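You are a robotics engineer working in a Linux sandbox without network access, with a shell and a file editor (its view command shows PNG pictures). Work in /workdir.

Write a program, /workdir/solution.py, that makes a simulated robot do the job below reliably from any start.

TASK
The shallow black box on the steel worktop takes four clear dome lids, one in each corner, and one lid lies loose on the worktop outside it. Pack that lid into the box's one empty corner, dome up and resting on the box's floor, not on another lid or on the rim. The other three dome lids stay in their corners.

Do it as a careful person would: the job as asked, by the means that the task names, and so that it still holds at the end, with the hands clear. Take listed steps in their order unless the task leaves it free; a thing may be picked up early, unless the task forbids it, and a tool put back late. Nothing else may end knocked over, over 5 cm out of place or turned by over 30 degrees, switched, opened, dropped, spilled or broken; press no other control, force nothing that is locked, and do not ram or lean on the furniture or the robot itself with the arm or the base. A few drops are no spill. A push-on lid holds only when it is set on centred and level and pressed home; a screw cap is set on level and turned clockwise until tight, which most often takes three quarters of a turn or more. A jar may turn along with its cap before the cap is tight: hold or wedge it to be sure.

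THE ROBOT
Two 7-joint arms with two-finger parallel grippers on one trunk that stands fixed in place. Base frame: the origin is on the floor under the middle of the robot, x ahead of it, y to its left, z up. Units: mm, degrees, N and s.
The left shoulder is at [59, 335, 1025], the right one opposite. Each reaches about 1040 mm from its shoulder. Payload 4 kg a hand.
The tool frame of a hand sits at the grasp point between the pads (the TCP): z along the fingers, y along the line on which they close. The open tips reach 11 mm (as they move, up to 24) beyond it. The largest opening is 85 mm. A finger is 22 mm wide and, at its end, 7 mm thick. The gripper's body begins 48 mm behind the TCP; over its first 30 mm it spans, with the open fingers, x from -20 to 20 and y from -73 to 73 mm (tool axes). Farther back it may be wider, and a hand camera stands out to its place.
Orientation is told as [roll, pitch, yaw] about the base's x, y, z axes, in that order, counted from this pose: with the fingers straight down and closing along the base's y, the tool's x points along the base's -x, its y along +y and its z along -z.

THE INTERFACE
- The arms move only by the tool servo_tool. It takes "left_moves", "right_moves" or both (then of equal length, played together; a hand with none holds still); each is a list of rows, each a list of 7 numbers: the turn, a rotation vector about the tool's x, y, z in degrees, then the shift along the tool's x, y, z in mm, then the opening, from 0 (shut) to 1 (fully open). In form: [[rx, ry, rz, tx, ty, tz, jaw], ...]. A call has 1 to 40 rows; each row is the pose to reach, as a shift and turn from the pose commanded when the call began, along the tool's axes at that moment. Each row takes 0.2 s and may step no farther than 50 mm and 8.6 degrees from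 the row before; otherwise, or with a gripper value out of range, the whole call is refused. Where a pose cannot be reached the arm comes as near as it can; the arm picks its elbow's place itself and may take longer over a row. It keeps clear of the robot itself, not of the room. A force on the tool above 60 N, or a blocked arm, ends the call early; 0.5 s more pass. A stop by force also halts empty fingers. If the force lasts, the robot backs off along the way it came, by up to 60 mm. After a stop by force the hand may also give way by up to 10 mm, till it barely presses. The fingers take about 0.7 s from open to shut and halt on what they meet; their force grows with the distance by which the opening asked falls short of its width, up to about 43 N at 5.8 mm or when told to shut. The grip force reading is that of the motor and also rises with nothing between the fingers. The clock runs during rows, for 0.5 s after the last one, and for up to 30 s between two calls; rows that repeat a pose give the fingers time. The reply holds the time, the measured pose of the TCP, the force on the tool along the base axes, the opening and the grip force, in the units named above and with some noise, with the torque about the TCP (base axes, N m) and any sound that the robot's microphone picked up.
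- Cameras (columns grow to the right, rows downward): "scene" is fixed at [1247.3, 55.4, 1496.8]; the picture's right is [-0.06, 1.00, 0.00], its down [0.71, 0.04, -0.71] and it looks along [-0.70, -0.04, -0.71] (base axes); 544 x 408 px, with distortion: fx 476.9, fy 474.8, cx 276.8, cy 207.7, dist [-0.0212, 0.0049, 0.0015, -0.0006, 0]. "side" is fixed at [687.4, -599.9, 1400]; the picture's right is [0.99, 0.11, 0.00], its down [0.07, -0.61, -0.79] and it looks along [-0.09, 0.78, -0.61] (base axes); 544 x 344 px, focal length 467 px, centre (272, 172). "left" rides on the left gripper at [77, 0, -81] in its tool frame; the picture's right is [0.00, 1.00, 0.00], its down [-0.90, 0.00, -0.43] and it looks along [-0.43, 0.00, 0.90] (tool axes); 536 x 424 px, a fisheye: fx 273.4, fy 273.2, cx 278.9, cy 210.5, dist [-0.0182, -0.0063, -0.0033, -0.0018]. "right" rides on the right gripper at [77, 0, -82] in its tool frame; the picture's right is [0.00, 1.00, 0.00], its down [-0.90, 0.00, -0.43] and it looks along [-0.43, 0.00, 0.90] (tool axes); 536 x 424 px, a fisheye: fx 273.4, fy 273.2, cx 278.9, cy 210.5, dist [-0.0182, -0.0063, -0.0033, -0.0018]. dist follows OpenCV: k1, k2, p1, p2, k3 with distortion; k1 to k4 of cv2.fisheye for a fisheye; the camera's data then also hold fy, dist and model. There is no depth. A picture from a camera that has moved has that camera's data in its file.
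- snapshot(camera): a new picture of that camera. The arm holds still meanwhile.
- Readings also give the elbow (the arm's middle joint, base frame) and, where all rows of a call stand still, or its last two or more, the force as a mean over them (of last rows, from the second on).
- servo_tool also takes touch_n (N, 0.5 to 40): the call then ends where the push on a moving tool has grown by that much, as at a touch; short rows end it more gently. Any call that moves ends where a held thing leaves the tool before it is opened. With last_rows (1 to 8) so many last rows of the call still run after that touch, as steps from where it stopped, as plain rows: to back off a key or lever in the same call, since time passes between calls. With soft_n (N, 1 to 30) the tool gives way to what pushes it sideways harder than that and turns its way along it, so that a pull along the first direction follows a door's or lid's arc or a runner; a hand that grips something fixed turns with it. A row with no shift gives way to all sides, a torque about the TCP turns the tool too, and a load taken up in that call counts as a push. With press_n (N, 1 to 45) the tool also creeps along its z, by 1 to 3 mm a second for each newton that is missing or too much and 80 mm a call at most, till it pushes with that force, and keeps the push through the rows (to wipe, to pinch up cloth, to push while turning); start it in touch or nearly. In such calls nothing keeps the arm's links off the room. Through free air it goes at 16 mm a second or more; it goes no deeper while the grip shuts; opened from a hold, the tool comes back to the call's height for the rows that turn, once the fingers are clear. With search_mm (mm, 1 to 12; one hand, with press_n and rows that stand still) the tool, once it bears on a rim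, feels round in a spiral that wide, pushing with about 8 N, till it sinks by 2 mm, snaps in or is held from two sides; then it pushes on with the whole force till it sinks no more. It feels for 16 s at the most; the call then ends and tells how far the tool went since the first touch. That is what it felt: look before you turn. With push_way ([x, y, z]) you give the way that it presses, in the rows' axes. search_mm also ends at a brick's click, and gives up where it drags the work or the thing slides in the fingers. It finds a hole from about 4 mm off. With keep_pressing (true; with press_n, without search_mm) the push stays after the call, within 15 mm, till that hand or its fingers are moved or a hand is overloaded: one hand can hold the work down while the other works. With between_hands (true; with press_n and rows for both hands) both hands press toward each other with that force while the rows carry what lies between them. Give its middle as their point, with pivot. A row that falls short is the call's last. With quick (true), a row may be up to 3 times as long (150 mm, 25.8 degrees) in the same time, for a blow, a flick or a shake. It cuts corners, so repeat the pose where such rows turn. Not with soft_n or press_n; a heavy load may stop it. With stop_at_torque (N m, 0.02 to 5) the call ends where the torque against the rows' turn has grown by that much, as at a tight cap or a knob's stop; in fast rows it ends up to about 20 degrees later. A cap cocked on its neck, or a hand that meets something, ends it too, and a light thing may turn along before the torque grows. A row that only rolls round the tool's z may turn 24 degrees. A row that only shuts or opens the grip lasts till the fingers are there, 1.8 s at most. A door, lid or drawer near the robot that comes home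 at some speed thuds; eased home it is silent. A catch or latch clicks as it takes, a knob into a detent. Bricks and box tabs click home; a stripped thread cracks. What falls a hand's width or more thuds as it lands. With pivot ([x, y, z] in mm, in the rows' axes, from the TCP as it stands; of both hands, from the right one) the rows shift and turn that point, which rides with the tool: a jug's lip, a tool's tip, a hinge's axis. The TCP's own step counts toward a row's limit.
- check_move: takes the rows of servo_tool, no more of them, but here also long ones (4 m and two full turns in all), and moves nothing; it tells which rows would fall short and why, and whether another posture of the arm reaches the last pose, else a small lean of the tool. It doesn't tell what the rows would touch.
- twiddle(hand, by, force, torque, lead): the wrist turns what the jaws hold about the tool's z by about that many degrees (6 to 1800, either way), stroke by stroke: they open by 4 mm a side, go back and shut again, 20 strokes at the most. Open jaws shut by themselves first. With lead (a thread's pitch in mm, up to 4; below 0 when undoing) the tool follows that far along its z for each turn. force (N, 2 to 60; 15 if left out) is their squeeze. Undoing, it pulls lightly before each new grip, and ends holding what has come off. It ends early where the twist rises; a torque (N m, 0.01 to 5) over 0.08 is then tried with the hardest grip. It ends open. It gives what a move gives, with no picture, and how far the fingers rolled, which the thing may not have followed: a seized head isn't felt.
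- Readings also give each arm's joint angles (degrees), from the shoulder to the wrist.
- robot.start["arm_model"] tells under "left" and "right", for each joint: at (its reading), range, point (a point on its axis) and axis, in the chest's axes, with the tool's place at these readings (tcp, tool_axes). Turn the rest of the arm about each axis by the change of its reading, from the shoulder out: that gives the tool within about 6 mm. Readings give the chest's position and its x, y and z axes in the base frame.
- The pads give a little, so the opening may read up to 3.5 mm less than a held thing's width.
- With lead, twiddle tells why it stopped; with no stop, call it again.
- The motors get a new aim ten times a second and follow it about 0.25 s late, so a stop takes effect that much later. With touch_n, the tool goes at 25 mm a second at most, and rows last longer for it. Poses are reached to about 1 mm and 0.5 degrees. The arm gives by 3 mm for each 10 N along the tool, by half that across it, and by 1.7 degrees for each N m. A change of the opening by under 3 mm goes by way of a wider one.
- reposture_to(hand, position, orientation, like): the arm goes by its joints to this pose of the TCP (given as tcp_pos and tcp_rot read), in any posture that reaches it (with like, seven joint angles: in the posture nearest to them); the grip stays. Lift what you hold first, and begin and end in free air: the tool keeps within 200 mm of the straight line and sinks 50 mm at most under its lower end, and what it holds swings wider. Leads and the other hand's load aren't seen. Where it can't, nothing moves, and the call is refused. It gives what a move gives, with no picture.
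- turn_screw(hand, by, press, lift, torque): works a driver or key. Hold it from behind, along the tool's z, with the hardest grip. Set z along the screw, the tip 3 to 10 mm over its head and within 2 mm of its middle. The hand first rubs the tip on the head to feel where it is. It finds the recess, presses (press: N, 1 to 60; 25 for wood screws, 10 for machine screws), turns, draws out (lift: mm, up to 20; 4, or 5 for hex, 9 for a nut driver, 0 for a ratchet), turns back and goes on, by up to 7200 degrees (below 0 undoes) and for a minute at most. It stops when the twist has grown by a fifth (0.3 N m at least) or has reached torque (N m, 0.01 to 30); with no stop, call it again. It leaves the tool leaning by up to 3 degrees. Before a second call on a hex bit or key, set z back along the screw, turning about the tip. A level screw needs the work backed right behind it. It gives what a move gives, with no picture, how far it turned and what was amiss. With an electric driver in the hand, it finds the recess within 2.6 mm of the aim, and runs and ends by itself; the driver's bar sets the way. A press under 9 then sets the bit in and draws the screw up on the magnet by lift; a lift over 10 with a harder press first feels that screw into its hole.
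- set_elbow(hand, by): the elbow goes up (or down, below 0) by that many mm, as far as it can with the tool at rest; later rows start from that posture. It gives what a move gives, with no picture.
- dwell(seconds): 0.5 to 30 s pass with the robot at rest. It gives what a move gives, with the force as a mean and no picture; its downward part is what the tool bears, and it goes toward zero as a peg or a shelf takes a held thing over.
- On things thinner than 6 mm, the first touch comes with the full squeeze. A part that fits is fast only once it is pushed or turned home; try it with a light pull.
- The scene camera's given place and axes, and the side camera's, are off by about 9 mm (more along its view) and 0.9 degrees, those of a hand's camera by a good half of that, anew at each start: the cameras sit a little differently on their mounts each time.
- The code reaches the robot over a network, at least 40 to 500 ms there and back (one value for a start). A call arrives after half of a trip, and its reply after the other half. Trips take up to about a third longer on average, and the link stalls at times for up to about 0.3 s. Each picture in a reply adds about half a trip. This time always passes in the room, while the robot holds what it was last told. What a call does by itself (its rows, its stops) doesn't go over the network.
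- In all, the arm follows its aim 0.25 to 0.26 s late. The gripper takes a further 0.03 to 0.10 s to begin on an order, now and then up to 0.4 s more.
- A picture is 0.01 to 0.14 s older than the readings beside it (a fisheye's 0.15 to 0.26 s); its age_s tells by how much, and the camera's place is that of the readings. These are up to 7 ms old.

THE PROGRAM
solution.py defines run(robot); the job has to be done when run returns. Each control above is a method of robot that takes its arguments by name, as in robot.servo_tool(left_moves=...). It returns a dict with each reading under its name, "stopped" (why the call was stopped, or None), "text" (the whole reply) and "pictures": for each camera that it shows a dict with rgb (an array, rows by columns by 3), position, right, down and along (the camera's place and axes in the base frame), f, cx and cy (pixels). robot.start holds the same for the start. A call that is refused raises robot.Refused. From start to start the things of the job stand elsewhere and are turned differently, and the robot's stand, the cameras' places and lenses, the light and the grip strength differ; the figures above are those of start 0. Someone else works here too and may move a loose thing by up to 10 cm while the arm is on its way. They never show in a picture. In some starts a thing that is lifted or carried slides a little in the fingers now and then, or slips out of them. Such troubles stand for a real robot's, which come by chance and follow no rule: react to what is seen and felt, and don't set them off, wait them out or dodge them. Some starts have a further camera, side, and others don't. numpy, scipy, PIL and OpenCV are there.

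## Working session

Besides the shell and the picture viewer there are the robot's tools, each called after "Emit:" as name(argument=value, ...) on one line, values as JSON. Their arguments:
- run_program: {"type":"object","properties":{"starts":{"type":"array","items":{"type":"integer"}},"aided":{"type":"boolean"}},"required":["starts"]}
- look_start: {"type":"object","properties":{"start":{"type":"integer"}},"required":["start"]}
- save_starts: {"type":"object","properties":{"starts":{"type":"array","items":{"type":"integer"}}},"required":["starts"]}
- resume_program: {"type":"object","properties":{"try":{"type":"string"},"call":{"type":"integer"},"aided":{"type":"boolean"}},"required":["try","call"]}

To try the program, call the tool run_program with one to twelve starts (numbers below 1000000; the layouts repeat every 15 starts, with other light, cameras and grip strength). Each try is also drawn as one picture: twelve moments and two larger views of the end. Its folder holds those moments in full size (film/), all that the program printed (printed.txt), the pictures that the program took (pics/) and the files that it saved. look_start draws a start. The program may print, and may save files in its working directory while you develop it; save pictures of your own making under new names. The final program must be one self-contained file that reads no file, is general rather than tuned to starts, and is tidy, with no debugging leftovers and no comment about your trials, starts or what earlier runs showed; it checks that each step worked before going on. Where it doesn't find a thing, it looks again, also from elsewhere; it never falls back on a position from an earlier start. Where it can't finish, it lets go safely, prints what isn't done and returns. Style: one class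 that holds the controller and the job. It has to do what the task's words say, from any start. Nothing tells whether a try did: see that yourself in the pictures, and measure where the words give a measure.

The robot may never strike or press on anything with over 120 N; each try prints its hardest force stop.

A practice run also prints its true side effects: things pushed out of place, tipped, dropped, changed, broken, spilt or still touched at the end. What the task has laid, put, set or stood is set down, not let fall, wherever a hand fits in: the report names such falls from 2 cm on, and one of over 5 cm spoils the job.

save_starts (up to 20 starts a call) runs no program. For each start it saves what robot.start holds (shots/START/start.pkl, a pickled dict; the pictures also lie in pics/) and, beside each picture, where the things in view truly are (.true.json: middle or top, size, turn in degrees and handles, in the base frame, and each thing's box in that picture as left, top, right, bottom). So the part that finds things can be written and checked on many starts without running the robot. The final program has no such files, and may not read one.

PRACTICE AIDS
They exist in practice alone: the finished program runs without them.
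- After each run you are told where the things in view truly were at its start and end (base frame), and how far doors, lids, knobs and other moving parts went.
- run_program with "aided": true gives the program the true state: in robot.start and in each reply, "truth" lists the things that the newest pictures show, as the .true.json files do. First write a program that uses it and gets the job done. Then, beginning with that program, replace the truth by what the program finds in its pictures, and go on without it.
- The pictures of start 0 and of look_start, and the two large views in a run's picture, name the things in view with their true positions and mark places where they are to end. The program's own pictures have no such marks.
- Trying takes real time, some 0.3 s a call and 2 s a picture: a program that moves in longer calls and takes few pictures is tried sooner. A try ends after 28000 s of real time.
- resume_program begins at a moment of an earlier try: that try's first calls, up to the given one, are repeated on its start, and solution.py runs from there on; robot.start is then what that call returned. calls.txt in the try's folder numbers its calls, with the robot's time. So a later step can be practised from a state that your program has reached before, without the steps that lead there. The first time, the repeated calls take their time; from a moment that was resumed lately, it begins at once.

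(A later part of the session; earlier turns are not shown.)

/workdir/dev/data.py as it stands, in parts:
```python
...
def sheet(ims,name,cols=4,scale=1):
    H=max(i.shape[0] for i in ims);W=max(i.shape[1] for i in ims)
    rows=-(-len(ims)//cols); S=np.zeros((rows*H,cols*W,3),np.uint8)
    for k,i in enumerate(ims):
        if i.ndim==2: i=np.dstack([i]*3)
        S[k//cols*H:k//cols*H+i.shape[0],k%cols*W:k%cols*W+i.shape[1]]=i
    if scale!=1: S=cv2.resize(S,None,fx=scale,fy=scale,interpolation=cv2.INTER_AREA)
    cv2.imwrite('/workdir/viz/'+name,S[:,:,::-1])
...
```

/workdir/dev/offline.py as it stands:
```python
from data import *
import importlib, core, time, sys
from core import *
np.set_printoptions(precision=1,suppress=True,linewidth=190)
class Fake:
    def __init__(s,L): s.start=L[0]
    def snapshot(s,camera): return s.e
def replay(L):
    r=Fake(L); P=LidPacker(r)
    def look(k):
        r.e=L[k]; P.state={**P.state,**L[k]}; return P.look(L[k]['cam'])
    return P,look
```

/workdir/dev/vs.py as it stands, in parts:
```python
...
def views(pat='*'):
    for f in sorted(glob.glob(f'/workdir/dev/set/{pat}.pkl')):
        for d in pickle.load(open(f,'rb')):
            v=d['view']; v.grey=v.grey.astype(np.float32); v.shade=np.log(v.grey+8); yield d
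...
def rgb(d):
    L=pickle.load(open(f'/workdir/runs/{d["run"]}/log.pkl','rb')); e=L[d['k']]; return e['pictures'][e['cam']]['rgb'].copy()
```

```bash
cd /workdir; sed -n 420,1000p dev/core.py
```

```text
    @staticmethod
    def dome_outline(view, centres, count):
        """Unit vectors from the domes' centres to their outlines in a view."""
        to_eye = view.position - centres
        distance = np.linalg.norm(to_eye, axis=-1, keepdims=True)
        to_eye = to_eye / distance
        first = np.cross(to_eye, [1.0, 0.0, 0.0])
        first /= np.linalg.norm(first, axis=-1, keepdims=True)
        second = np.cross(to_eye, first)
        angle = np.arange(count)[:, None] * 2 * np.pi / count
        near = (DOME_RADIUS / distance)[..., None]
        spokes = first[..., None, :] * np.cos(angle) + second[..., None, :] * np.sin(angle)
        spokes = spokes * np.sqrt(1 - near ** 2) + to_eye[..., None, :] * near
        spokes[..., 2] = np.maximum(spokes[..., 2], 0)
        return spokes / np.linalg.norm(spokes, axis=-1, keepdims=True)

    def dome_score(self, view, feet, count=32):
        """How well a clear dome explains the view at each foot, from 0 to 1.

        Its edge is a band that is darker than the steel, or lighter than the black box.
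        """
        centres = feet + DOME_CENTRE * UP
        spokes = self.dome_outline(view, centres, count)
        inside, band, outside = (self.shade(view, centres[:, None] + radius * spokes)
                                 for radius in (30.0, 39.0, 47.5))
        on_black = outside < np.nanpercentile(view.shade, 75) - 0.9
        dark_band = np.minimum(outside - band, 2 * (inside - band)) / 0.08
        dark_band[np.abs(outside - inside) > 0.45] = 0.0
        light_band = np.minimum((band - outside) / 0.4, (band - inside) / 0.08)
        fit = np.where(on_black, light_band, dark_band).clip(-1, 1)
        return np.nansum(fit, 1) / np.maximum(np.isfinite(fit).sum(1), 0.7 * count)

    def search_dome(self, view, spans, height, cell):
        """Best foot for a dome on a level grid over the x and y spans, and its score."""
        feet = np.array(list(product(*(np.arange(low, high + 0.1, cell) for low, high in spans), [height])))
        if height == WORKTOP_Z:
            feet = feet[self.beyond_box(feet) > LID_RADIUS - 8]
        scores = np.concatenate([self.dome_score(view, part) for part in np.array_split(feet, len(feet) // 4000 + 1)])
        return feet[scores.argmax()], scores.max()

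    def fit_dome(self, view, foot, free_height=False):
        """Refine a lid's foot on the sharp outer edge of its dome."""
        start = foot = np.array(foot, float)
        ground = np.nanpercentile(view.shade, 75) - 0.9
        for reach in (3.0, 2.0, 1.2):
            centre = foot + DOME_CENTRE * UP
            spokes = self.dome_outline(view, centre, 90)
            rim = centre + DOME_RADIUS * spokes
            pixels, normals = self.image_normals(view, rim, spokes, np.roll(spokes, 1, 0) - np.roll(spokes, -1, 0))
            normals[self.shade(view, centre + 47.5 * spokes) < ground] *= -1
            scale = view.focal[0] / np.linalg.norm(view.position - centre)
            found, size = self.find_edges(view.grey, pixels, normals, max(1.0, np.round(reach * scale)))
            weight = np.where(spokes[:, 2] > 0.05, 1.0, 0.3) * (size > 2.0) / 0.5

            def misfit(trial):
                error = np.sum((self.project(view, rim + trial - foot) - found) * normals, 1)
                return np.r_[error * weight, (trial - start) / [10, 10, 10 if free_height else 0.01]]
            foot = least_squares(misfit, foot, loss="soft_l1").x
        return foot

    def dome_near(self, view, foot, span):
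        """The lid within span of a place, at that height; None if none is there."""
        around = [(middle - span, middle + span) for middle in foot[:2]]
        best, score = self.search_dome(view, around, foot[2], 2.0 if span < 30 else 3.0)
        return self.fit_dome(view, best) if score > 0.5 else None

    def see_packed_lids(self, view):
        feet = {corner: self.dome_near(view, self.corner_place(corner), 14) for corner in range(4)}
        self.packed = {corner: foot for corner, foot in feet.items() if foot is not None}

    # ------------------------------------------------------------------ looking for things

    def surveys(self):
        """Pairs of views of the worktop, each from new places."""
        for x, y, height in ((690, 230, 280), (720, 400, 240), (740, 150, 200), (640, 320, 330)):
            for hand in HANDS:
                self.rise(hand, HOVER)
            self.go({hand: (np.array([x, y * SIDE[hand], WORKTOP_Z + height]), self.leaning(0, 40))
                     for hand in HANDS}, within=15)
            self.views = [self.look(hand) for hand in HANDS]
            yield self.views

    def nearer_hand(self, point):
        return "left" if point[1] > 0 else "right"

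    def inspect_box(self):
        """Look at the box from above and note which corners hold a lid."""
        if self.box is not None and self.view_box_from_above():
            return
        for views in self.surveys():
            box, agreement = max(map(self.search_box, views), key=lambda fit: fit[1])
            if agreement > 0.45:
                self.box = box
                if self.view_box_from_above():
                    return
        raise Setback("the box with its three lids was not found")

    def view_box_from_above(self):
        for height in (220, 270):
            middle = self.from_box([0, 0, 0])
            view = self.look_at(self.nearer_hand(middle), middle, height)
            if self.see_box(view):
                self.see_packed_lids(view)
                if len(self.packed) >= 3:
                    return True
        return False

    def find_loose_lid(self):
        """Find the lid on the worktop and confirm it from straight above."""
        if self.lid is not None and self.confirm_lid(self.lid):
            return
        if self.views and self.try_views(self.views):
            return
        if not any(map(self.try_views, self.surveys())):
            raise Setback("the loose lid was not found")

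    def try_views(self, views):
        self.views = []
        guesses = [self.search_dome(view, WORK_AREA, WORKTOP_Z, 4.0) for view in views]
        return any(self.confirm_lid(foot) for foot, score in sorted(guesses, key=lambda guess: -guess[1]) if score > 0.25)

    def confirm_lid(self, place):
        view = self.look_at(self.nearer_hand(place), place, 170)
        self.lid = self.dome_near(view, [place[0], place[1], WORKTOP_Z], 140)
        return self.lid is not None

    # ------------------------------------------------------------------ planning

    def free_place(self, corner):
        """The foot in an empty corner that keeps the widest gap to the walls and the other lids."""
        shifts = np.array(list(product(np.arange(-12, 12.1, 0.5), repeat=2)))
        local = CORNERS[corner] + shifts
        feet = self.from_box(np.c_[local, np.full(len(local), BOX_SHEET)])
        gap = (BOX_HALF - BOX_SHEET - np.abs(local)).min(1) - LID_RADIUS
        for foot in self.packed.values():
            gap = np.minimum(gap, np.linalg.norm(feet - foot, axis=1) - 2 * LID_RADIUS)
        return feet[np.argmax(gap - 0.05 * np.linalg.norm(shifts, axis=1))]

    def grip_pose(self, foot, heading, grip):
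        """Tool pose that puts the fingers' lowest corners at the grip's height beside a lid."""
        axes = self.leaning(heading, grip.lean)
        return foot + grip.height * UP - axes @ PAD_CORNER, axes

    def best_heading(self, grip, foot, enough, wanted=None):
        """A heading from which the grip can hold a lid there and rise with it, and its room.

        Of those with enough room it is the nearest to the one wanted, by default the arm's own.
        """
        own = self.bearing(grip.hand, foot)
        wanted = own if wanted is None else wanted
        points, options = self.hand_points(FULL_OPENING - 2), []
        for heading in own + np.arange(-55, 56, 5):
            tcp, axes = self.grip_pose(foot, heading, grip)
            if min(self.spare_reach(grip.hand, tcp + lift * UP, axes) for lift in (0, 60)) > 0:
                options.append((heading, self.clearance(tcp + points @ axes.T)))
        return max(options, default=(None, -np.inf),
                   key=lambda option: min(option[1], enough) - 0.03 * abs(option[0] - wanted))

    def relay_spot(self, grip):
        """A place on the worktop, between the lid and the box, from where this grip can go on."""
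        way = self.from_box([0, 0, 0]) - self.lid
        for share in np.arange(0.05, 1.0, 0.025):
            spot = self.lid + share * way
            if self.beyond_box(spot) < 95:
                break
            tcp, axes = self.grip_pose(spot, self.bearing(grip.hand, spot), grip)
            if self.spare_reach(grip.hand, tcp + 60 * UP, axes) > 10:
                return spot
        return None

    def plan_grip(self):
        """Choose hand, lean and grip height: for the corner, or for a relay spot on the way to it."""
        place, plans = self.free_place(self.corner), []
        for hand, lean, height in product(HANDS, LEANS, GRIP_HEIGHTS):
            grip = SimpleNamespace(hand=hand, lean=lean, height=height, spot=None)
            heading, room = self.best_heading(grip, place, enough=7)
            if heading is None:
                continue
            worth = min(room, 7) - 0.12 * lean - 0.25 * height - 0.03 * abs(heading - self.bearing(hand, place))
            if self.best_heading(grip, self.lid, enough=15)[1] < 2:
                grip.spot, worth = self.relay_spot(grip), worth - 2.5
                if grip.spot is None:
                    continue
            plans.append((worth, grip))
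        for _, grip in sorted(plans, key=lambda plan: -plan[0]):
            if grip.spot is not None:
                grip = self.plan_relay(grip.spot)
            if grip is not None:
                return grip
        raise Setback("no hand reaches both the lid and a place for it")

    def plan_relay(self, spot):
        for lean, hand in product(LEANS, HANDS):
            grip = SimpleNamespace(hand=hand, lean=lean, height=GRIP_HEIGHTS[0], spot=spot)
            if all(self.best_heading(grip, foot, enough=15)[1] > 4 for foot in (self.lid, spot)):
                return grip
        return None

    def passes_lids(self, first, last):
        """Whether a lid that goes from the first place to the last passes over a packed one."""
        line = np.linspace(first, last, 30)
        return any(np.linalg.norm((line - foot)[:, :2], axis=1).min() < 76 for foot in self.packed.values())

    def plan_gate(self, place):
        """The place beside the box from where the lid has the shortest and freest way in."""
        start = self.held_foot()
        nearest, farthest = min(start[0], place[0]) - 15, max(start[0], place[0], 900) + 15
        options = []
        for angle in range(0, 360, 5):
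            ray = place + np.outer(np.arange(0, 400, 2), self.spin(angle)[:, 0])
            gate = ray[np.argmax(self.beyond_box(ray) > GATE)]
            free = self.beyond_box(np.linspace(start, gate, 30)).min() > min(GATE, self.beyond_box(start)) - 3
            if free and nearest < gate[0] < farthest and self.best_heading(self.grip, gate, 0)[0] is not None:
                cost = np.linalg.norm(gate - place) + 0.2 * np.linalg.norm(gate - start)
                options.append((cost + 100 * self.passes_lids(gate, place), gate))
        return min(options, key=lambda option: option[0], default=(0, start))[1]

    # ------------------------------------------------------------------ handling the lid

    def held_foot(self):
        tcp, axes = self.pose(self.grip.hand)
        return tcp + axes @ self.grip.offset

    def held_axes(self):
        return self.pose(self.grip.hand)[1]

    def check_hold(self):
        """Notice a lid that has slid down in the fingers or out of them: the fingers close in."""
        grip = self.grip
        if grip is None:
            return
        width = self.opening(grip.hand)
        if width < GRIP_OPENING + 2.5 or self.state[grip.hand + "_finger_force"] < 3:
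            self.lid, self.grip = self.held_foot(), None
            raise Setback("the lid slipped out of the fingers")
        if width < grip.width - 2.5:
            height = DOME_CENTRE + np.sqrt(max(DOME_RADIUS ** 2 - width ** 2 / 4, 0))
            grip.offset = grip.offset - (height - grip.height) * UP @ self.held_axes()
            grip.height, grip.width, grip.firm = height, width, False
            raise Setback("the lid slid in the fingers")

    def carry_to(self, foot, height, axes, step=25.0, within=4.0):
        """Bring the held lid over a place, with its foot at a height above the worktop."""
        goal = np.array([foot[0], foot[1], WORKTOP_Z + height])
        if np.linalg.norm(goal - self.held_foot()) > within or not np.allclose(axes, self.held_axes(), atol=0.03):
            self.go({self.grip.hand: (goal - axes @ self.grip.offset, axes)}, within, step)

    def axes_over(self, place, enough, wanted=None):
        heading, _ = self.best_heading(self.grip, place, enough, wanted)
        if heading is None:
            raise Setback("a place for the lid is out of this hand's reach")
        return self.leaning(heading, self.grip.lean)

    def hover_over_lid(self, grip):
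        """Bring the open hand over the lid, and follow the lid till it is seen to stay put."""
        hand, steady = grip.hand, 0
        self.make_way_for(hand)
        for _ in range(8):
            heading, room = self.best_heading(grip, self.lid, enough=15)
            if room < 0:
                raise Setback("the lid has been moved out of this hand's reach")
            tcp, axes = self.grip_pose(self.lid, heading, grip)
            self.go({hand: (tcp + (HOVER - grip.height) * UP, axes)}, step=25.0)
            seen = self.dome_near(self.look(hand), self.lid, 110)
            if seen is None:
                raise Setback("the lid is no longer under the hand")
            moved, self.lid = np.linalg.norm(seen - self.lid), seen
            steady = steady + 1 if moved < 6 else 0
            if steady and moved < 1.5:
                return heading
        raise Setback("the lid does not lie still")

    def pick_up(self, grip):
        hand = grip.hand
        heading = self.hover_over_lid(grip)
        tcp, axes = self.grip_pose(self.lid, heading, grip)
        self.go({hand: (tcp + (LID_HEIGHT + 6 - grip.height) * UP, axes)}, step=10.0)
        seen = self.dome_near(self.look(hand), self.lid, 12)
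        if seen is None or np.linalg.norm(seen - self.lid) > 6:
            raise Setback("the lid is not between the fingers")
        self.lid = seen
        tcp, axes = self.grip_pose(self.lid, heading, grip)
        for _ in range(2):
            if self.feel_down(hand, tcp, axes):
                raise Setback("the fingers met something on their way down")
            if np.linalg.norm(tcp - self.pose(hand)[0]) < 1.5:
                break
        self.set_opening(hand, GRIP_OPENING)
        tcp, axes = self.pose(hand)
        grip.offset = (self.lid - tcp) @ axes * [1, 0, 1]
        grip.width, grip.firm = self.opening(hand), True
        self.grip = grip
        self.check_hold()
        self.carry_to(self.lid, CARRY_LOW, axes, step=8.0)

    def carry_low(self, place, axes):
        """Carry the lid just above the worktop toward a place, as far as the box leaves room."""
        first, first_axes = self.held_foot(), self.held_axes()
        last = np.array([place[0], place[1], WORKTOP_Z + CARRY_LOW])
        turn = Rotation.from_matrix(axes @ first_axes.T).as_rotvec()
        points, goal = self.hand_points(FULL_OPENING) - self.grip.offset, None
        for share in np.linspace(0.02, 1.0, 50):
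            foot = first + share * (last - first)
            now = Rotation.from_rotvec(share * turn).as_matrix() @ first_axes
            if self.beyond_box(foot) < LID_RADIUS + 10 or self.clearance(foot + points @ now.T) < 7:
                break
            goal = foot, CARRY_LOW, now
        if goal is not None:
            self.carry_to(*goal)

    def lower_onto(self, floor):
        """Lower the lid straight down till it touches; True if that is at this height."""
        hand, foot, axes = self.grip.hand, self.held_foot(), self.held_axes()
        for height, step in ((floor + 8, 5.0), (floor - 8, 2.0)):
            if height < self.held_foot()[2]:
                goal = np.array([foot[0], foot[1], height]) - axes @ self.grip.offset
                touched = self.feel_down(hand, goal, axes, 2.5, step)
                self.check_hold()
                if touched:
                    break
        return self.held_foot()[2] < floor + 7

    def let_go(self):
        hand = self.grip.hand
        self.lid, self.grip = self.held_foot(), None
        self.set_opening(hand, self.opening(hand) + 5.5)
        self.rise(hand, HOVER)
        self.set_opening(hand, FULL_OPENING)

    def put_on_worktop(self):
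        """Set the lid down at its relay spot, or at once if it needs a fresh grip."""
        if self.grip.firm:
            self.carry_low(self.grip.spot, self.axes_over(self.grip.spot, enough=15))
        self.lower_onto(WORKTOP_Z)
        self.let_go()

    def put_into_corner(self):
        hand = self.grip.hand
        place = self.free_place(self.corner)
        if self.beyond_box(self.held_foot()) > LID_RADIUS - 2:
            gate = self.plan_gate(place)
            axes = self.axes_over(gate, 0, wanted=self.best_heading(self.grip, place, enough=7)[0])
            self.carry_low(gate, axes)
            self.carry_to(self.held_foot(), OVER_RIM, self.held_axes(), step=10.0)
            self.carry_to(gate, OVER_RIM, axes, within=2.5)
        for _ in range(4):
            height = OVER_LIDS if self.passes_lids(self.held_foot(), place) else OVER_RIM
            self.carry_to(self.held_foot(), height, self.held_axes(), step=10.0, within=2.5)
            axes = self.axes_over(place, enough=7)
            self.carry_to(place, height, axes)
            self.see_box(self.look(hand))
            place = self.free_place(self.corner)
            if np.linalg.norm((place - self.held_foot())[:2]) < 12:
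                self.carry_to(place, height, axes, step=8.0, within=1.5)
                if self.lower_onto(place[2]):
                    self.let_go()
                    return
        raise Setback("the lid does not go down into the corner")

    # ------------------------------------------------------------------ the job

    def free_hands(self):
        for hand in HANDS:
            if self.jaw[hand] < 1.0:
                self.set_opening(hand, FULL_OPENING)
            self.rise(hand, HOVER)

    def work_round(self):
        """Bring the lid one step nearer to its corner; True once the box is seen to be packed."""
        if self.grip is None:
            self.free_hands()
            self.inspect_box()
            if len(self.packed) == 4:
                return True
            self.corner = min(set(range(4)) - set(self.packed))
            self.find_loose_lid()
            self.pick_up(self.plan_grip())
        over_worktop = self.beyond_box(self.held_foot()) > LID_RADIUS + 3
        if over_worktop and (self.grip.spot is not None or not self.grip.firm):
            self.put_on_worktop()
        else:
            self.put_into_corner()
        return False

    def withdraw(self):
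        """Set down a lid that is still held, and take the hands away."""
        if self.grip is not None:
            self.lower_onto(WORKTOP_Z)
            self.let_go()
        self.free_hands()
        for hand in HANDS:
            self.rise(hand, 150)
        self.go({hand: self.rest_pose(hand) for hand in HANDS}, within=30)

    def attempt(self, step):
        """What a step returns, or None after a setback."""
        try:
            return step()
        except (Setback, self.robot.Refused) as setback:
            print("Setback:", setback)
            return None

    def run(self):
        self.turn_cameras_up()
        done = any(self.attempt(self.work_round) for _ in range(MAX_ROUNDS))
        self.attempt(self.withdraw)
        print("Done: four lids stand in the box." if done else "Not done: the lid is not packed into its corner.")


def run(robot):
    LidPacker(robot).run()
```

```bash
cd /workdir/dev; cat harness.py; echo ------; cat vs.py; echo -----; cat mkset.py; echo -----; cat data.py; echo ----; cat x_cross.py; ls set | wc -l
```

```text
# ---- practice harness
import pickle
_LOG=[]; _F=open('trace.txt','w')
def _p(*a): print(*a,file=_F,flush=True)
np.set_printoptions(precision=1,suppress=True,linewidth=200)
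class _Spy:
    def __init__(s,r): s.r=r; s.start=r.start; s.Refused=r.Refused; s.last=dict(r.start); s.n=0; _LOG.append(dict(cam=None,**r.start))
    def __getattr__(s,name):
        def call(**k):
            out=getattr(s.r,name)(**k); s.n+=1; s.last={**s.last,**out}
            if name=='snapshot':
                _LOG.append(dict(cam=k['camera'],call=s.n,**s.last))
                T=[(t['centre'],t['tilt'],t['foot_top_z'][0]) for t in out.get('truth',[]) if t['name']=='dome lid']
                _p(f'  #{s.n} snap',k['camera'],f'pic{len(_LOG)-1}',[t for t in T if t[0] not in s.__dict__.setdefault('packed',[])])
                s.packed+=[t[0] for t in T if t[2]==803 and out.get('time',0)<12]
            else:
                for h in HANDS:
                    if h+'_moves' in k: _p(f'  #{s.n} t{out["time"]}',h,len(k[h+'_moves']),out[h+'_tcp_pos'],out[h+'_tcp_rot'],'op',out[h+'_opening'],out[h+'_finger_force'],'F',out[h+'_ft_force'],(out['stopped'] or '')[:110],[l for l in out['text'].split('\n') if 'sound' in l or 'heard' in l] or '')
            return out
        return call
def _wrap(name,show):
    if not hasattr(LidPacker,name): return
    f=getattr(LidPacker,name)
    def g(self,*a,**k):
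        try: r=f(self,*a,**k)
        except Setback as e: _p(name,'SETBACK',e); raise
        _p(name,show(self,r)); return r
    setattr(LidPacker,name,g)
_wrap('see_box',lambda s,r:(r,s.box))
_wrap('see_packed_lids',lambda s,r:{c:s.to_box(f) for c,f in s.packed.items()})
_wrap('confirm_lid',lambda s,r:s.lid)
_wrap('plan_gate',lambda s,r:(r,s.to_box(r)))
_wrap('plan_grip',lambda s,r:r)
_wrap('hover_over_lid',lambda s,r:(r,s.lid))
_wrap('pick_up',lambda s,r:'')
_wrap('lower_onto',lambda s,r:(r,s.held_foot()))
_wrap('work_round',lambda s,r:r)
def run(robot):
    try: LidPacker(_Spy(robot)).run()
    finally: pickle.dump(_LOG,open('log.pkl','wb'))
------
from offline import *
import glob
def views(pat='*'):
    for f in sorted(glob.glob(f'/workdir/dev/set/{pat}.pkl')):
        for d in pickle.load(open(f,'rb')):
            v=d['view']; v.grey=v.grey.astype(np.float32); v.shade=np.log(v.grey+8); yield d
def packer(d):
    P=LidPacker.__new__(LidPacker); P.box=d['box']; P.packed={}; return P
def rgb(d):
    L=pickle.load(open(f'/workdir/runs/{d["run"]}/log.pkl','rb')); e=L[d['k']]; return e['pictures'][e['cam']]['rgb'].copy()
-----
from offline import *
import glob,os
from multiprocessing import Pool
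def one(f):
    name=f.split('/')[-2]; out=f'/workdir/dev/set/{name}.pkl'
    if os.path.exists(out): return
    L=pickle.load(open(f,'rb'))
    if 'truth' not in L[0]: return
    P,look=replay(L); V=[]; box=None; seen=set()
    for k in range(1,len(L)):
        e=L[k]; h=e['cam']; P.jaw[h]=1.0 if e[h+'_opening']>84.5 else .8
        key=(h,)+tuple(np.round(np.array(e[h+'_tcp_pos'])/8))
        if key in seen: continue
        seen.add(key)
        v=look(k)
        for t in L[0]['truth']*(box is None)+e['truth']:
            if t['name']=='lid caddy': box=np.array([*t['centre'][:2],t['yaw']])
        v.grey=v.grey.astype(np.float16); v.shade=None
        V.append(dict(run=name,k=k,view=v,box=box,lids=[t for t in e['truth'] if t['name']=='dome lid'],op=e[h+'_opening'],tcp=np.array(e[h+'_tcp_pos'])))
    pickle.dump(V,open(out,'wb'))
if __name__=='__main__':
    os.makedirs('set',exist_ok=True)
    with Pool(4) as p: p.map(one,[f for f in sorted(glob.glob('/workdir/runs/*/log.pkl')) if f.split('/')[-2][:3]>='005' and f.split('/')[-2][:3] not in('010','011','012','013','014')],1)
-----
import pickle,glob,numpy as np,cv2,re
def logs(pat='runs/00[56]_start*/log.pkl'):
    out=[]
    for f in sorted(glob.glob('/workdir/'+pat),key=lambda f:int(re.search(r'start(\d+)',f).group(1))):
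        out.append((int(re.search(r'start(\d+)',f).group(1)),pickle.load(open(f,'rb'))))
    return out
def sheet(ims,name,cols=4,scale=1):
    H=max(i.shape[0] for i in ims);W=max(i.shape[1] for i in ims)
    rows=-(-len(ims)//cols); S=np.zeros((rows*H,cols*W,3),np.uint8)
    for k,i in enumerate(ims):
        if i.ndim==2: i=np.dstack([i]*3)
        S[k//cols*H:k//cols*H+i.shape[0],k%cols*W:k%cols*W+i.shape[1]]=i
    if scale!=1: S=cv2.resize(S,None,fx=scale,fy=scale,interpolation=cv2.INTER_AREA)
    cv2.imwrite('/workdir/viz/'+name,S[:,:,::-1])
from scipy.spatial.transform import Rotation as Rot
R0=np.diag([-1.,1.,-1.])
def tool(e,h):
    return np.array(e[h+'_tcp_pos'],float), Rot.from_euler('xyz',e[h+'_tcp_rot'],degrees=True).as_matrix()@R0
def proj(p,X,pos=None,A=None):
    pos=p['position'] if pos is None else pos
    A=np.array([p['right'],p['down'],p['along']]) if A is None else A
    c=(np.asarray(X)-pos)@A.T
    r=np.hypot(c[...,0],c[...,1])+1e-9; th=np.arctan2(r,c[...,2]); k=p['dist']
    d=th*(1+k[0]*th**2+k[1]*th**4+k[2]*th**6+k[3]*th**8)/r
    return np.stack([p['cx']+p['f']*d*c[...,0],p['cy']+p['fy']*d*c[...,1]],-1)
----

class _End(Exception): pass
_lower=LidPacker.lower_onto; _gate=LidPacker.plan_gate
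def _g(self,place):
    self.gate=_gate(self,place); return self.gate
LidPacker.plan_gate=_g
def _l(self,floor):
    if floor==WORKTOP_Z or not self.grip.firm: return _lower(self,floor)
    hand=self.grip.hand; place=self.held_foot(); axes=self.held_axes(); H=round(place[2]-800); H=OVER_LIDS if H>48 else OVER_RIM
    u=(self.gate-place)[:2]; u/=np.linalg.norm(u); g=self.gate-np.r_[u*20,0]; p=place+np.r_[u*12,0]
    info=f"H{H:.0f} len{np.linalg.norm((g-p)[:2]):.0f} ang{np.degrees(np.arccos(abs(axes[:2,1]@u))):.0f}"
    for k in range(40):
        try: self.carry_to(p if k%2 else g,H,axes)
        except Setback as e:
            o=self.robot.r.snapshot(camera=hand)
            c=self.held_foot() if self.grip else self.lid
            def rest(o):
                T=[t for t in o['truth'] if t['name']=='dome lid']
                loose=max(T,key=lambda t:min(np.linalg.norm(np.array(t['centre'])-f-22*UP) for f in self.packed.values()))
                return self.to_box(loose['centre']).round(),loose['tilt'],[round(min(np.linalg.norm(np.array(t['centre'])-f-22*UP) for t in T)) for f in self.packed.values()]
            print(info,'k',k,str(e)[8:15],'op',self.opening(hand),'at',self.to_box(c)[:2].round(),'corner',CORNERS[self.corner],*rest(o)[:2],end=' ')
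            if self.grip: print(); raise
            self.free_hands(); mid=self.from_box([0,0,0]); h2=self.nearer_hand(mid)
            self.look_at(h2,mid,220); r=rest(self.robot.r.snapshot(camera=h2)); print('->',*r)
            if XSTOP:
                c=self.from_box(r[0])
                for dy,ht in ((-70,170),(70,170),(0,130)): self.look_at(hand,c+[0,dy,0],ht)
                raise _End
            LidPacker.lower_onto=_lower
            raise
    print('no slip'); raise _End
LidPacker.lower_onto=_l
_run=run
def run(robot):
    try: _run(robot)
    except _End: pass
49
```

```bash
cd /workdir/dev; cat offline.py; echo ------; cat s4.py; ls set; ls ../runs | tr '\n' ' '; cat ../runs/017_start13/trace.txt | head -70
```

```text
from data import *
import importlib, core, time, sys
from core import *
np.set_printoptions(precision=1,suppress=True,linewidth=190)
class Fake:
    def __init__(s,L): s.start=L[0]
    def snapshot(s,camera): return s.e
def replay(L):
    r=Fake(L); P=LidPacker(r)
    def look(k):
        r.e=L[k]; P.state={**P.state,**L[k]}; return P.look(L[k]['cam'])
    return P,look
------
from vs import *
rows={}
R=np.arange(28,52,1.0)
for d in views():
    P=packer(d); v=d['view']
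    for t in d['lids']:
        if t['tilt']==0 and t['foot_top_z'][0] in(800,803) and d['op']>84.5:
            f=np.array([*t['centre'][:2],t['foot_top_z'][0]],float); dist=np.linalg.norm(v.position-f)
            f=P.fit_dome(v,f); c=(f+3.5*UP)[None]; sp=P.dome_outline(v,c,64)
            S=np.array([P.shade(v,c[:,None]+r*sp)[0] for r in R]); S-=S[-3]
            for nm,m in (('up',sp[0,:,2]>0.05),('eq',sp[0,:,2]<=0.05)):
                if np.isfinite(S[:,m]).all(0).sum()>8: rows.setdefault((t['foot_top_z'][0],nm,int(np.digitize(dist,[200,280,370,480]))),[]).append(np.nanmedian(S[:,m],1))
print('   ',R.astype(int))
for k in sorted(rows): print(k,len(rows[k]),np.round(np.median(rows[k],0)*100).astype(int))
005_start1.pkl
005_start2.pkl
005_start3.pkl
005_start5.pkl
005_start6.pkl
005_start7.pkl
006_start10.pkl
006_start11.pkl
006_start12.pkl
006_start13.pkl
006_start14.pkl
006_start15.pkl
006_start4.pkl
006_start8.pkl
006_start9.pkl
007_start0.pkl
008_start1.pkl
008_start2.pkl
008_start3.pkl
008_start4.pkl
008_start5.pkl
008_start6.pkl
008_start7.pkl
009_start10.pkl
009_start11.pkl
009_start12.pkl
009_start13.pkl
009_start14.pkl
009_start8.pkl
009_start9.pkl
015_start0.pkl
015_start11.pkl
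015_start12.pkl
015_start13.pkl
015_start15.pkl
015_start17.pkl
015_start18.pkl
015_start19.pkl
015_start3.pkl
015_start4.pkl
015_start7.pkl
015_start8.pkl
017_start12.pkl
017_start13.pkl
017_start14.pkl
017_start2.pkl
017_start3.pkl
017_start5.pkl
017_start7.pkl
002_start0 003_start0 004_start0 005_start1 005_start2 005_start3 005_start5 005_start6 005_start7 006_start10 006_start11 006_start12 006_start13 006_start14 006_start15 006_start4 006_start8 006_start9 007_start0 008_start1 008_start2 008_start3 008_start4 008_start5 008_start6 008_start7 009_start10 009_start11 009_start12 009_start13 009_start14 009_start8 009_start9 010_start13 010_start14 010_start2 011_start13 011_start14 011_start2 012_start0 013_start6 014_start0 015_start0 015_start11 015_start12 015_start13 015_start15 015_start17 015_start18 015_start19 015_start3 015_start4 015_start7 015_start8 016_start1 016_start13 016_start14 016_start2 016_start8 017_start12 017_start13 017_start14 017_start2 017_start3 017_start5 017_start7   #1 t3.1 left 9 [467.8, 276.3, 1054.1] [0.2, 0.1, -179.7] op 85.1 0.1 F [0.0, -0.6, 0.2]  
  #1 t3.1 right 9 [508.0, -193.2, 1025.5] [0.0, 0.1, 179.8] op 85.1 0.1 F [0.1, -1.2, 0.2]  
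  #2 t5.8 left 10 [690.3, 228.2, 1078.8] [0.1, 39.9, 179.9] op 85.1 0.1 F [-0.5, 0.0, -0.5]  
  #2 t5.8 right 10 [690.0, -230.9, 1079.8] [0.0, 39.9, -180.0] op 85.1 0.2 F [-0.3, -0.2, 0.5]  
  #3 snap left pic1 [([812.0, -91.0, 822.0], 0, 800.0), ([797.0, 223.0, 825.0], 0, 803.0), ([761.0, 316.0, 825.0], 0, 803.0), ([899.0, 264.0, 825.0], 0, 803.0)]
  #4 snap right pic2 [([812.0, -91.0, 822.0], 0, 800.0)]
  #5 t10.7 right 10 [520.9, -400.2, 1079.4] [-0.2, 30.2, -179.9] op 85.1 0.0 F [-0.6, -0.6, 0.8]  
  #6 t12.6 left 6 [754.7, 295.0, 1020.4] [-0.5, 32.0, 176.3] op 85.1 0.0 F [0.8, 0.2, 0.0]  
  #7 snap left pic3 [([812.0, -91.0, 822.0], 0, 800.0)]
see_box (True, array([831.2, 289.7,  21.5]))
see_packed_lids {1: array([-55.2,  50.5,   3. ]), 2: array([-55.3, -51. ,   3. ]), 3: array([ 56.3, -51. ,   3. ])}
  #8 t19.5 left 11 [519.6, 399.8, 1080.5] [-0.2, 30.1, 179.9] op 85.1 0.1 F [0.7, -0.8, 0.1]  
  #9 t23.4 right 16 [755.0, -107.1, 968.1] [0.2, 31.7, -162.0] op 85.1 0.1 F [-0.5, 0.1, -0.3]  
  #10 snap right pic4 [([812.0, -91.0, 822.0], 0, 800.0)]
confirm_lid [812.1 -90.7 800. ]
plan_grip namespace(hand='left', lean=33, height=11.0, spot=None)
  #11 t30.9 right 16 [520.3, -401.4, 1079.9] [0.1, 30.1, -179.5] op 85.1 0.1 F [0.4, 0.2, -0.1]  
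  #12 t38.3 left 33 [814.7, -92.2, 889.4] [-0.3, 33.2, 150.5] op 85.1 0.0 F [0.2, -0.8, -0.7]  
  #13 snap left pic5 [([812.0, -91.0, 822.0], 0, 800.0)]
hover_over_lid (np.float64(-29.39573854436411), array([810.9, -91. , 800. ]))
  #14 t41.0 left 5 [814.0, -92.7, 865.7] [-0.2, 32.7, 150.5] op 85.1 0.1 F [-0.3, -0.7, -0.7]  
  #15 snap left pic6 [([812.0, -91.0, 822.0], 0, 800.0)]
  #16 t44.6 left 12 [813.7, -92.6, 825.9] [0.4, 33.1, 150.9] op 85.1 0.1 F [0.3, 0.6, -0.4]  
  #17 t45.8 left 2 [814.1, -92.6, 826.3] [0.4, 33.2, 150.9] op 80.4 22.7 F [0.6, -0.3, 1.2]  
  #18 t47.2 left 4 [813.6, -92.1, 844.2] [0.4, 33.2, 150.9] op 80.4 23.0 F [-0.4, 0.5, 0.3]  
pick_up 
plan_gate (array([895.2, 132.1, 803. ]), array([   1.9, -170.1,    3. ]))
  #19 t50.9 left 14 [899.3, 130.7, 845.6] [0.2, 33.1, 151.3] op 66.0 11.5 F [0.6, 0.9, 2.5]  
work_round SETBACK the lid slid in the fingers
  #20 t52.2 left 8 [898.8, 130.5, 845.6] [0.2, 33.0, 151.2] op 66.0 11.3 F [-0.1, 0.0, 1.3] stopped in row 4 (left hand): the force on the tool changed by as much as was asked; the commanded pose now li 
lower_onto (np.True_, array([895.6, 132.2, 802. ]))
  #21 t53.5 left 2 [899.7, 130.6, 845.7] [-0.2, 32.9, 151.0] op 72.1 0.0 F [-0.8, -0.3, -0.1]  
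  #22 t55.1 left 5 [899.8, 131.8, 890.1] [-0.2, 32.9, 151.1] op 72.1 0.1 F [-0.9, -0.1, 0.6]  
  #23 t56.3 left 2 [899.3, 130.6, 890.2] [-0.2, 32.9, 151.0] op 85.0 0.1 F [0.4, 0.1, 0.3]  
work_round False
  #24 t59.1 left 11 [753.8, 293.8, 1018.5] [0.1, 32.2, 176.7] op 85.0 0.1 F [-0.5, 0.3, 0.1]  
  #25 snap left pic7 [([900.0, 129.0, 822.0], 0, 800.0)]
see_box (True, array([830.4, 290.2,  21.5]))
see_packed_lids {1: array([-55.2,  50.4,   3. ]), 2: array([-55.3, -50.9,   3. ]), 3: array([ 56. , -50.8,   3. ])}
  #26 t62.1 left 8 [838.0, 146.4, 969.7] [-0.1, 31.7, 166.6] op 85.0 0.1 F [0.7, 0.7, 0.0]  
  #27 snap left pic8 [([900.0, 129.0, 822.0], 0, 800.0)]
confirm_lid [901.2 129.  800. ]
plan_grip namespace(hand='left', lean=33, height=11.0, spot=None)
  #28 t67.6 left 7 [904.0, 127.5, 889.5] [0.0, 33.1, 156.4] op 85.0 0.0 F [-1.0, -0.2, -0.6]  
  #29 snap left pic9 [([900.0, 129.0, 822.0], 0, 800.0)]
hover_over_lid SETBACK the lid is no longer under the hand
pick_up SETBACK the lid is no longer under the hand
work_round SETBACK the lid is no longer under the hand
  #30 t71.2 left 11 [754.5, 296.4, 1021.3] [-0.1, 32.0, 176.4] op 85.0 0.1 F [-0.3, 0.4, -0.4]  
  #31 snap left pic10 [([900.0, 129.0, 822.0], 0, 800.0)]
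see_box (True, array([830.8, 290.4,  21.5]))
see_packed_lids {1: array([-55.3,  50.5,   3. ]), 2: array([-55.3, -51. ,   3. ]), 3: array([ 56.1, -50.8,   3. ])}
  #32 t74.4 left 8 [844.0, 142.1, 969.4] [0.0, 31.8, 166.6] op 85.0 0.0 F [-0.1, 1.0, 0.8]  
  #33 snap left pic11 [([900.0, 129.0, 822.0], 0, 800.0)]
confirm_lid [901.  129.2 800. ]
plan_grip namespace(hand='left', lean=33, height=11.0, spot=None)
  #34 t79.6 left 7 [904.2, 126.3, 891.6] [0.2, 33.1, 156.4] op 85.0 0.1 F [-0.1, -0.3, 0.2]  
  #35 snap left pic12 [([900.0, 129.0, 822.0], 0, 800.0)]
  #36 t81.6 left 3 [902.7, 128.8, 890.1] [0.2, 33.2, 156.4] op 85.0 0.0 F [-1.2, 0.1, -0.5]  
  #37 snap left pic13 [([900.0, 129.0, 822.0], 0, 800.0)]
hover_over_lid SETBACK the lid is no longer under the hand
pick_up SETBACK the lid is no longer under the hand
work_round SETBACK the lid is no longer under the hand
  #38 t85.2 left 11 [752.8, 295.0, 1019.8] [-0.2, 32.2, 176.4] op 85.0 0.1 F [1.1, 0.0, 0.4]  
  #39 snap left pic14 [([900.0, 129.0, 822.0], 0, 800.0)]
see_box (True, array([830.6, 290.5,  21.4]))
see_packed_lids {1: array([-55.4,  50.4,   3. ]), 2: array([-55.2, -50.9,   3. ]), 3: array([ 56. , -50.7,   3. ])}
  #40 t88.3 left 8 [841.6, 143.7, 969.9] [-0.3, 31.7, 166.4] op 85.0 0.1 F [-0.1, 0.8, 0.0]  
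  #41 snap left pic15 [([900.0, 129.0, 822.0], 0, 800.0)]
confirm_lid [901.3 128.7 800. ]
```

```bash
cd /workdir/dev; cat > q1.py <<'E'
from vs import *
ims=[]
for pat,ks in (('017_start13',[1,3,4,9]),('015_start7',None),('017_start14',None)):
    V=list(views(pat))
    if ks is None: V=V[-3:-1]
    else: V=[d for d in V if d['k'] in ks]
    for d in V: ims.append(rgb(d)); print(d['run'],d['k'],[(t['centre'],t['tilt'],t['foot_top_z']) for t in d['lids']])
sheet(ims,'a.png',cols=3)
E
python3 q1.py
```

```text
017_start13 1 [([812.0, -91.0, 822.0], 0, [800.0, 843.0]), ([797.0, 223.0, 825.0], 0, [803.0, 846.0]), ([761.0, 316.0, 825.0], 0, [803.0, 846.0]), ([899.0, 264.0, 825.0], 0, [803.0, 846.0])]
017_start13 3 [([812.0, -91.0, 822.0], 0, [800.0, 843.0]), ([761.0, 316.0, 825.0], 0, [803.0, 846.0]), ([797.0, 223.0, 825.0], 0, [803.0, 846.0]), ([899.0, 264.0, 825.0], 0, [803.0, 846.0])]
017_start13 4 [([812.0, -91.0, 822.0], 0, [800.0, 843.0]), ([761.0, 316.0, 825.0], 0, [803.0, 846.0]), ([797.0, 223.0, 825.0], 0, [803.0, 846.0]), ([899.0, 264.0, 825.0], 0, [803.0, 846.0])]
017_start13 9 [([900.0, 129.0, 822.0], 0, [800.0, 843.0]), ([899.0, 264.0, 825.0], 0, [803.0, 846.0]), ([797.0, 223.0, 825.0], 0, [803.0, 846.0]), ([761.0, 316.0, 825.0], 0, [803.0, 846.0])]
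015_start7 16 [([883.0, 29.0, 846.0], 34, [802.0, 889.0])]
015_start7 20 [([883.0, 29.0, 846.0], 34, [802.0, 889.0]), ([813.0, 167.0, 825.0], 0, [803.0, 846.0])]
017_start14 15 [([813.0, 177.0, 834.0], 10, [803.0, 866.0]), ([816.0, 173.0, 825.0], 0, [803.0, 846.0]), ([915.0, 160.0, 825.0], 0, [803.0, 846.0]), ([927.0, 269.0, 825.0], 0, [803.0, 846.0])]
017_start14 16 [([813.0, 177.0, 834.0], 10, [803.0, 866.0]), ([816.0, 173.0, 825.0], 0, [803.0, 846.0]), ([927.0, 269.0, 825.0], 0, [803.0, 846.0]), ([915.0, 160.0, 825.0], 0, [803.0, 846.0])]
```

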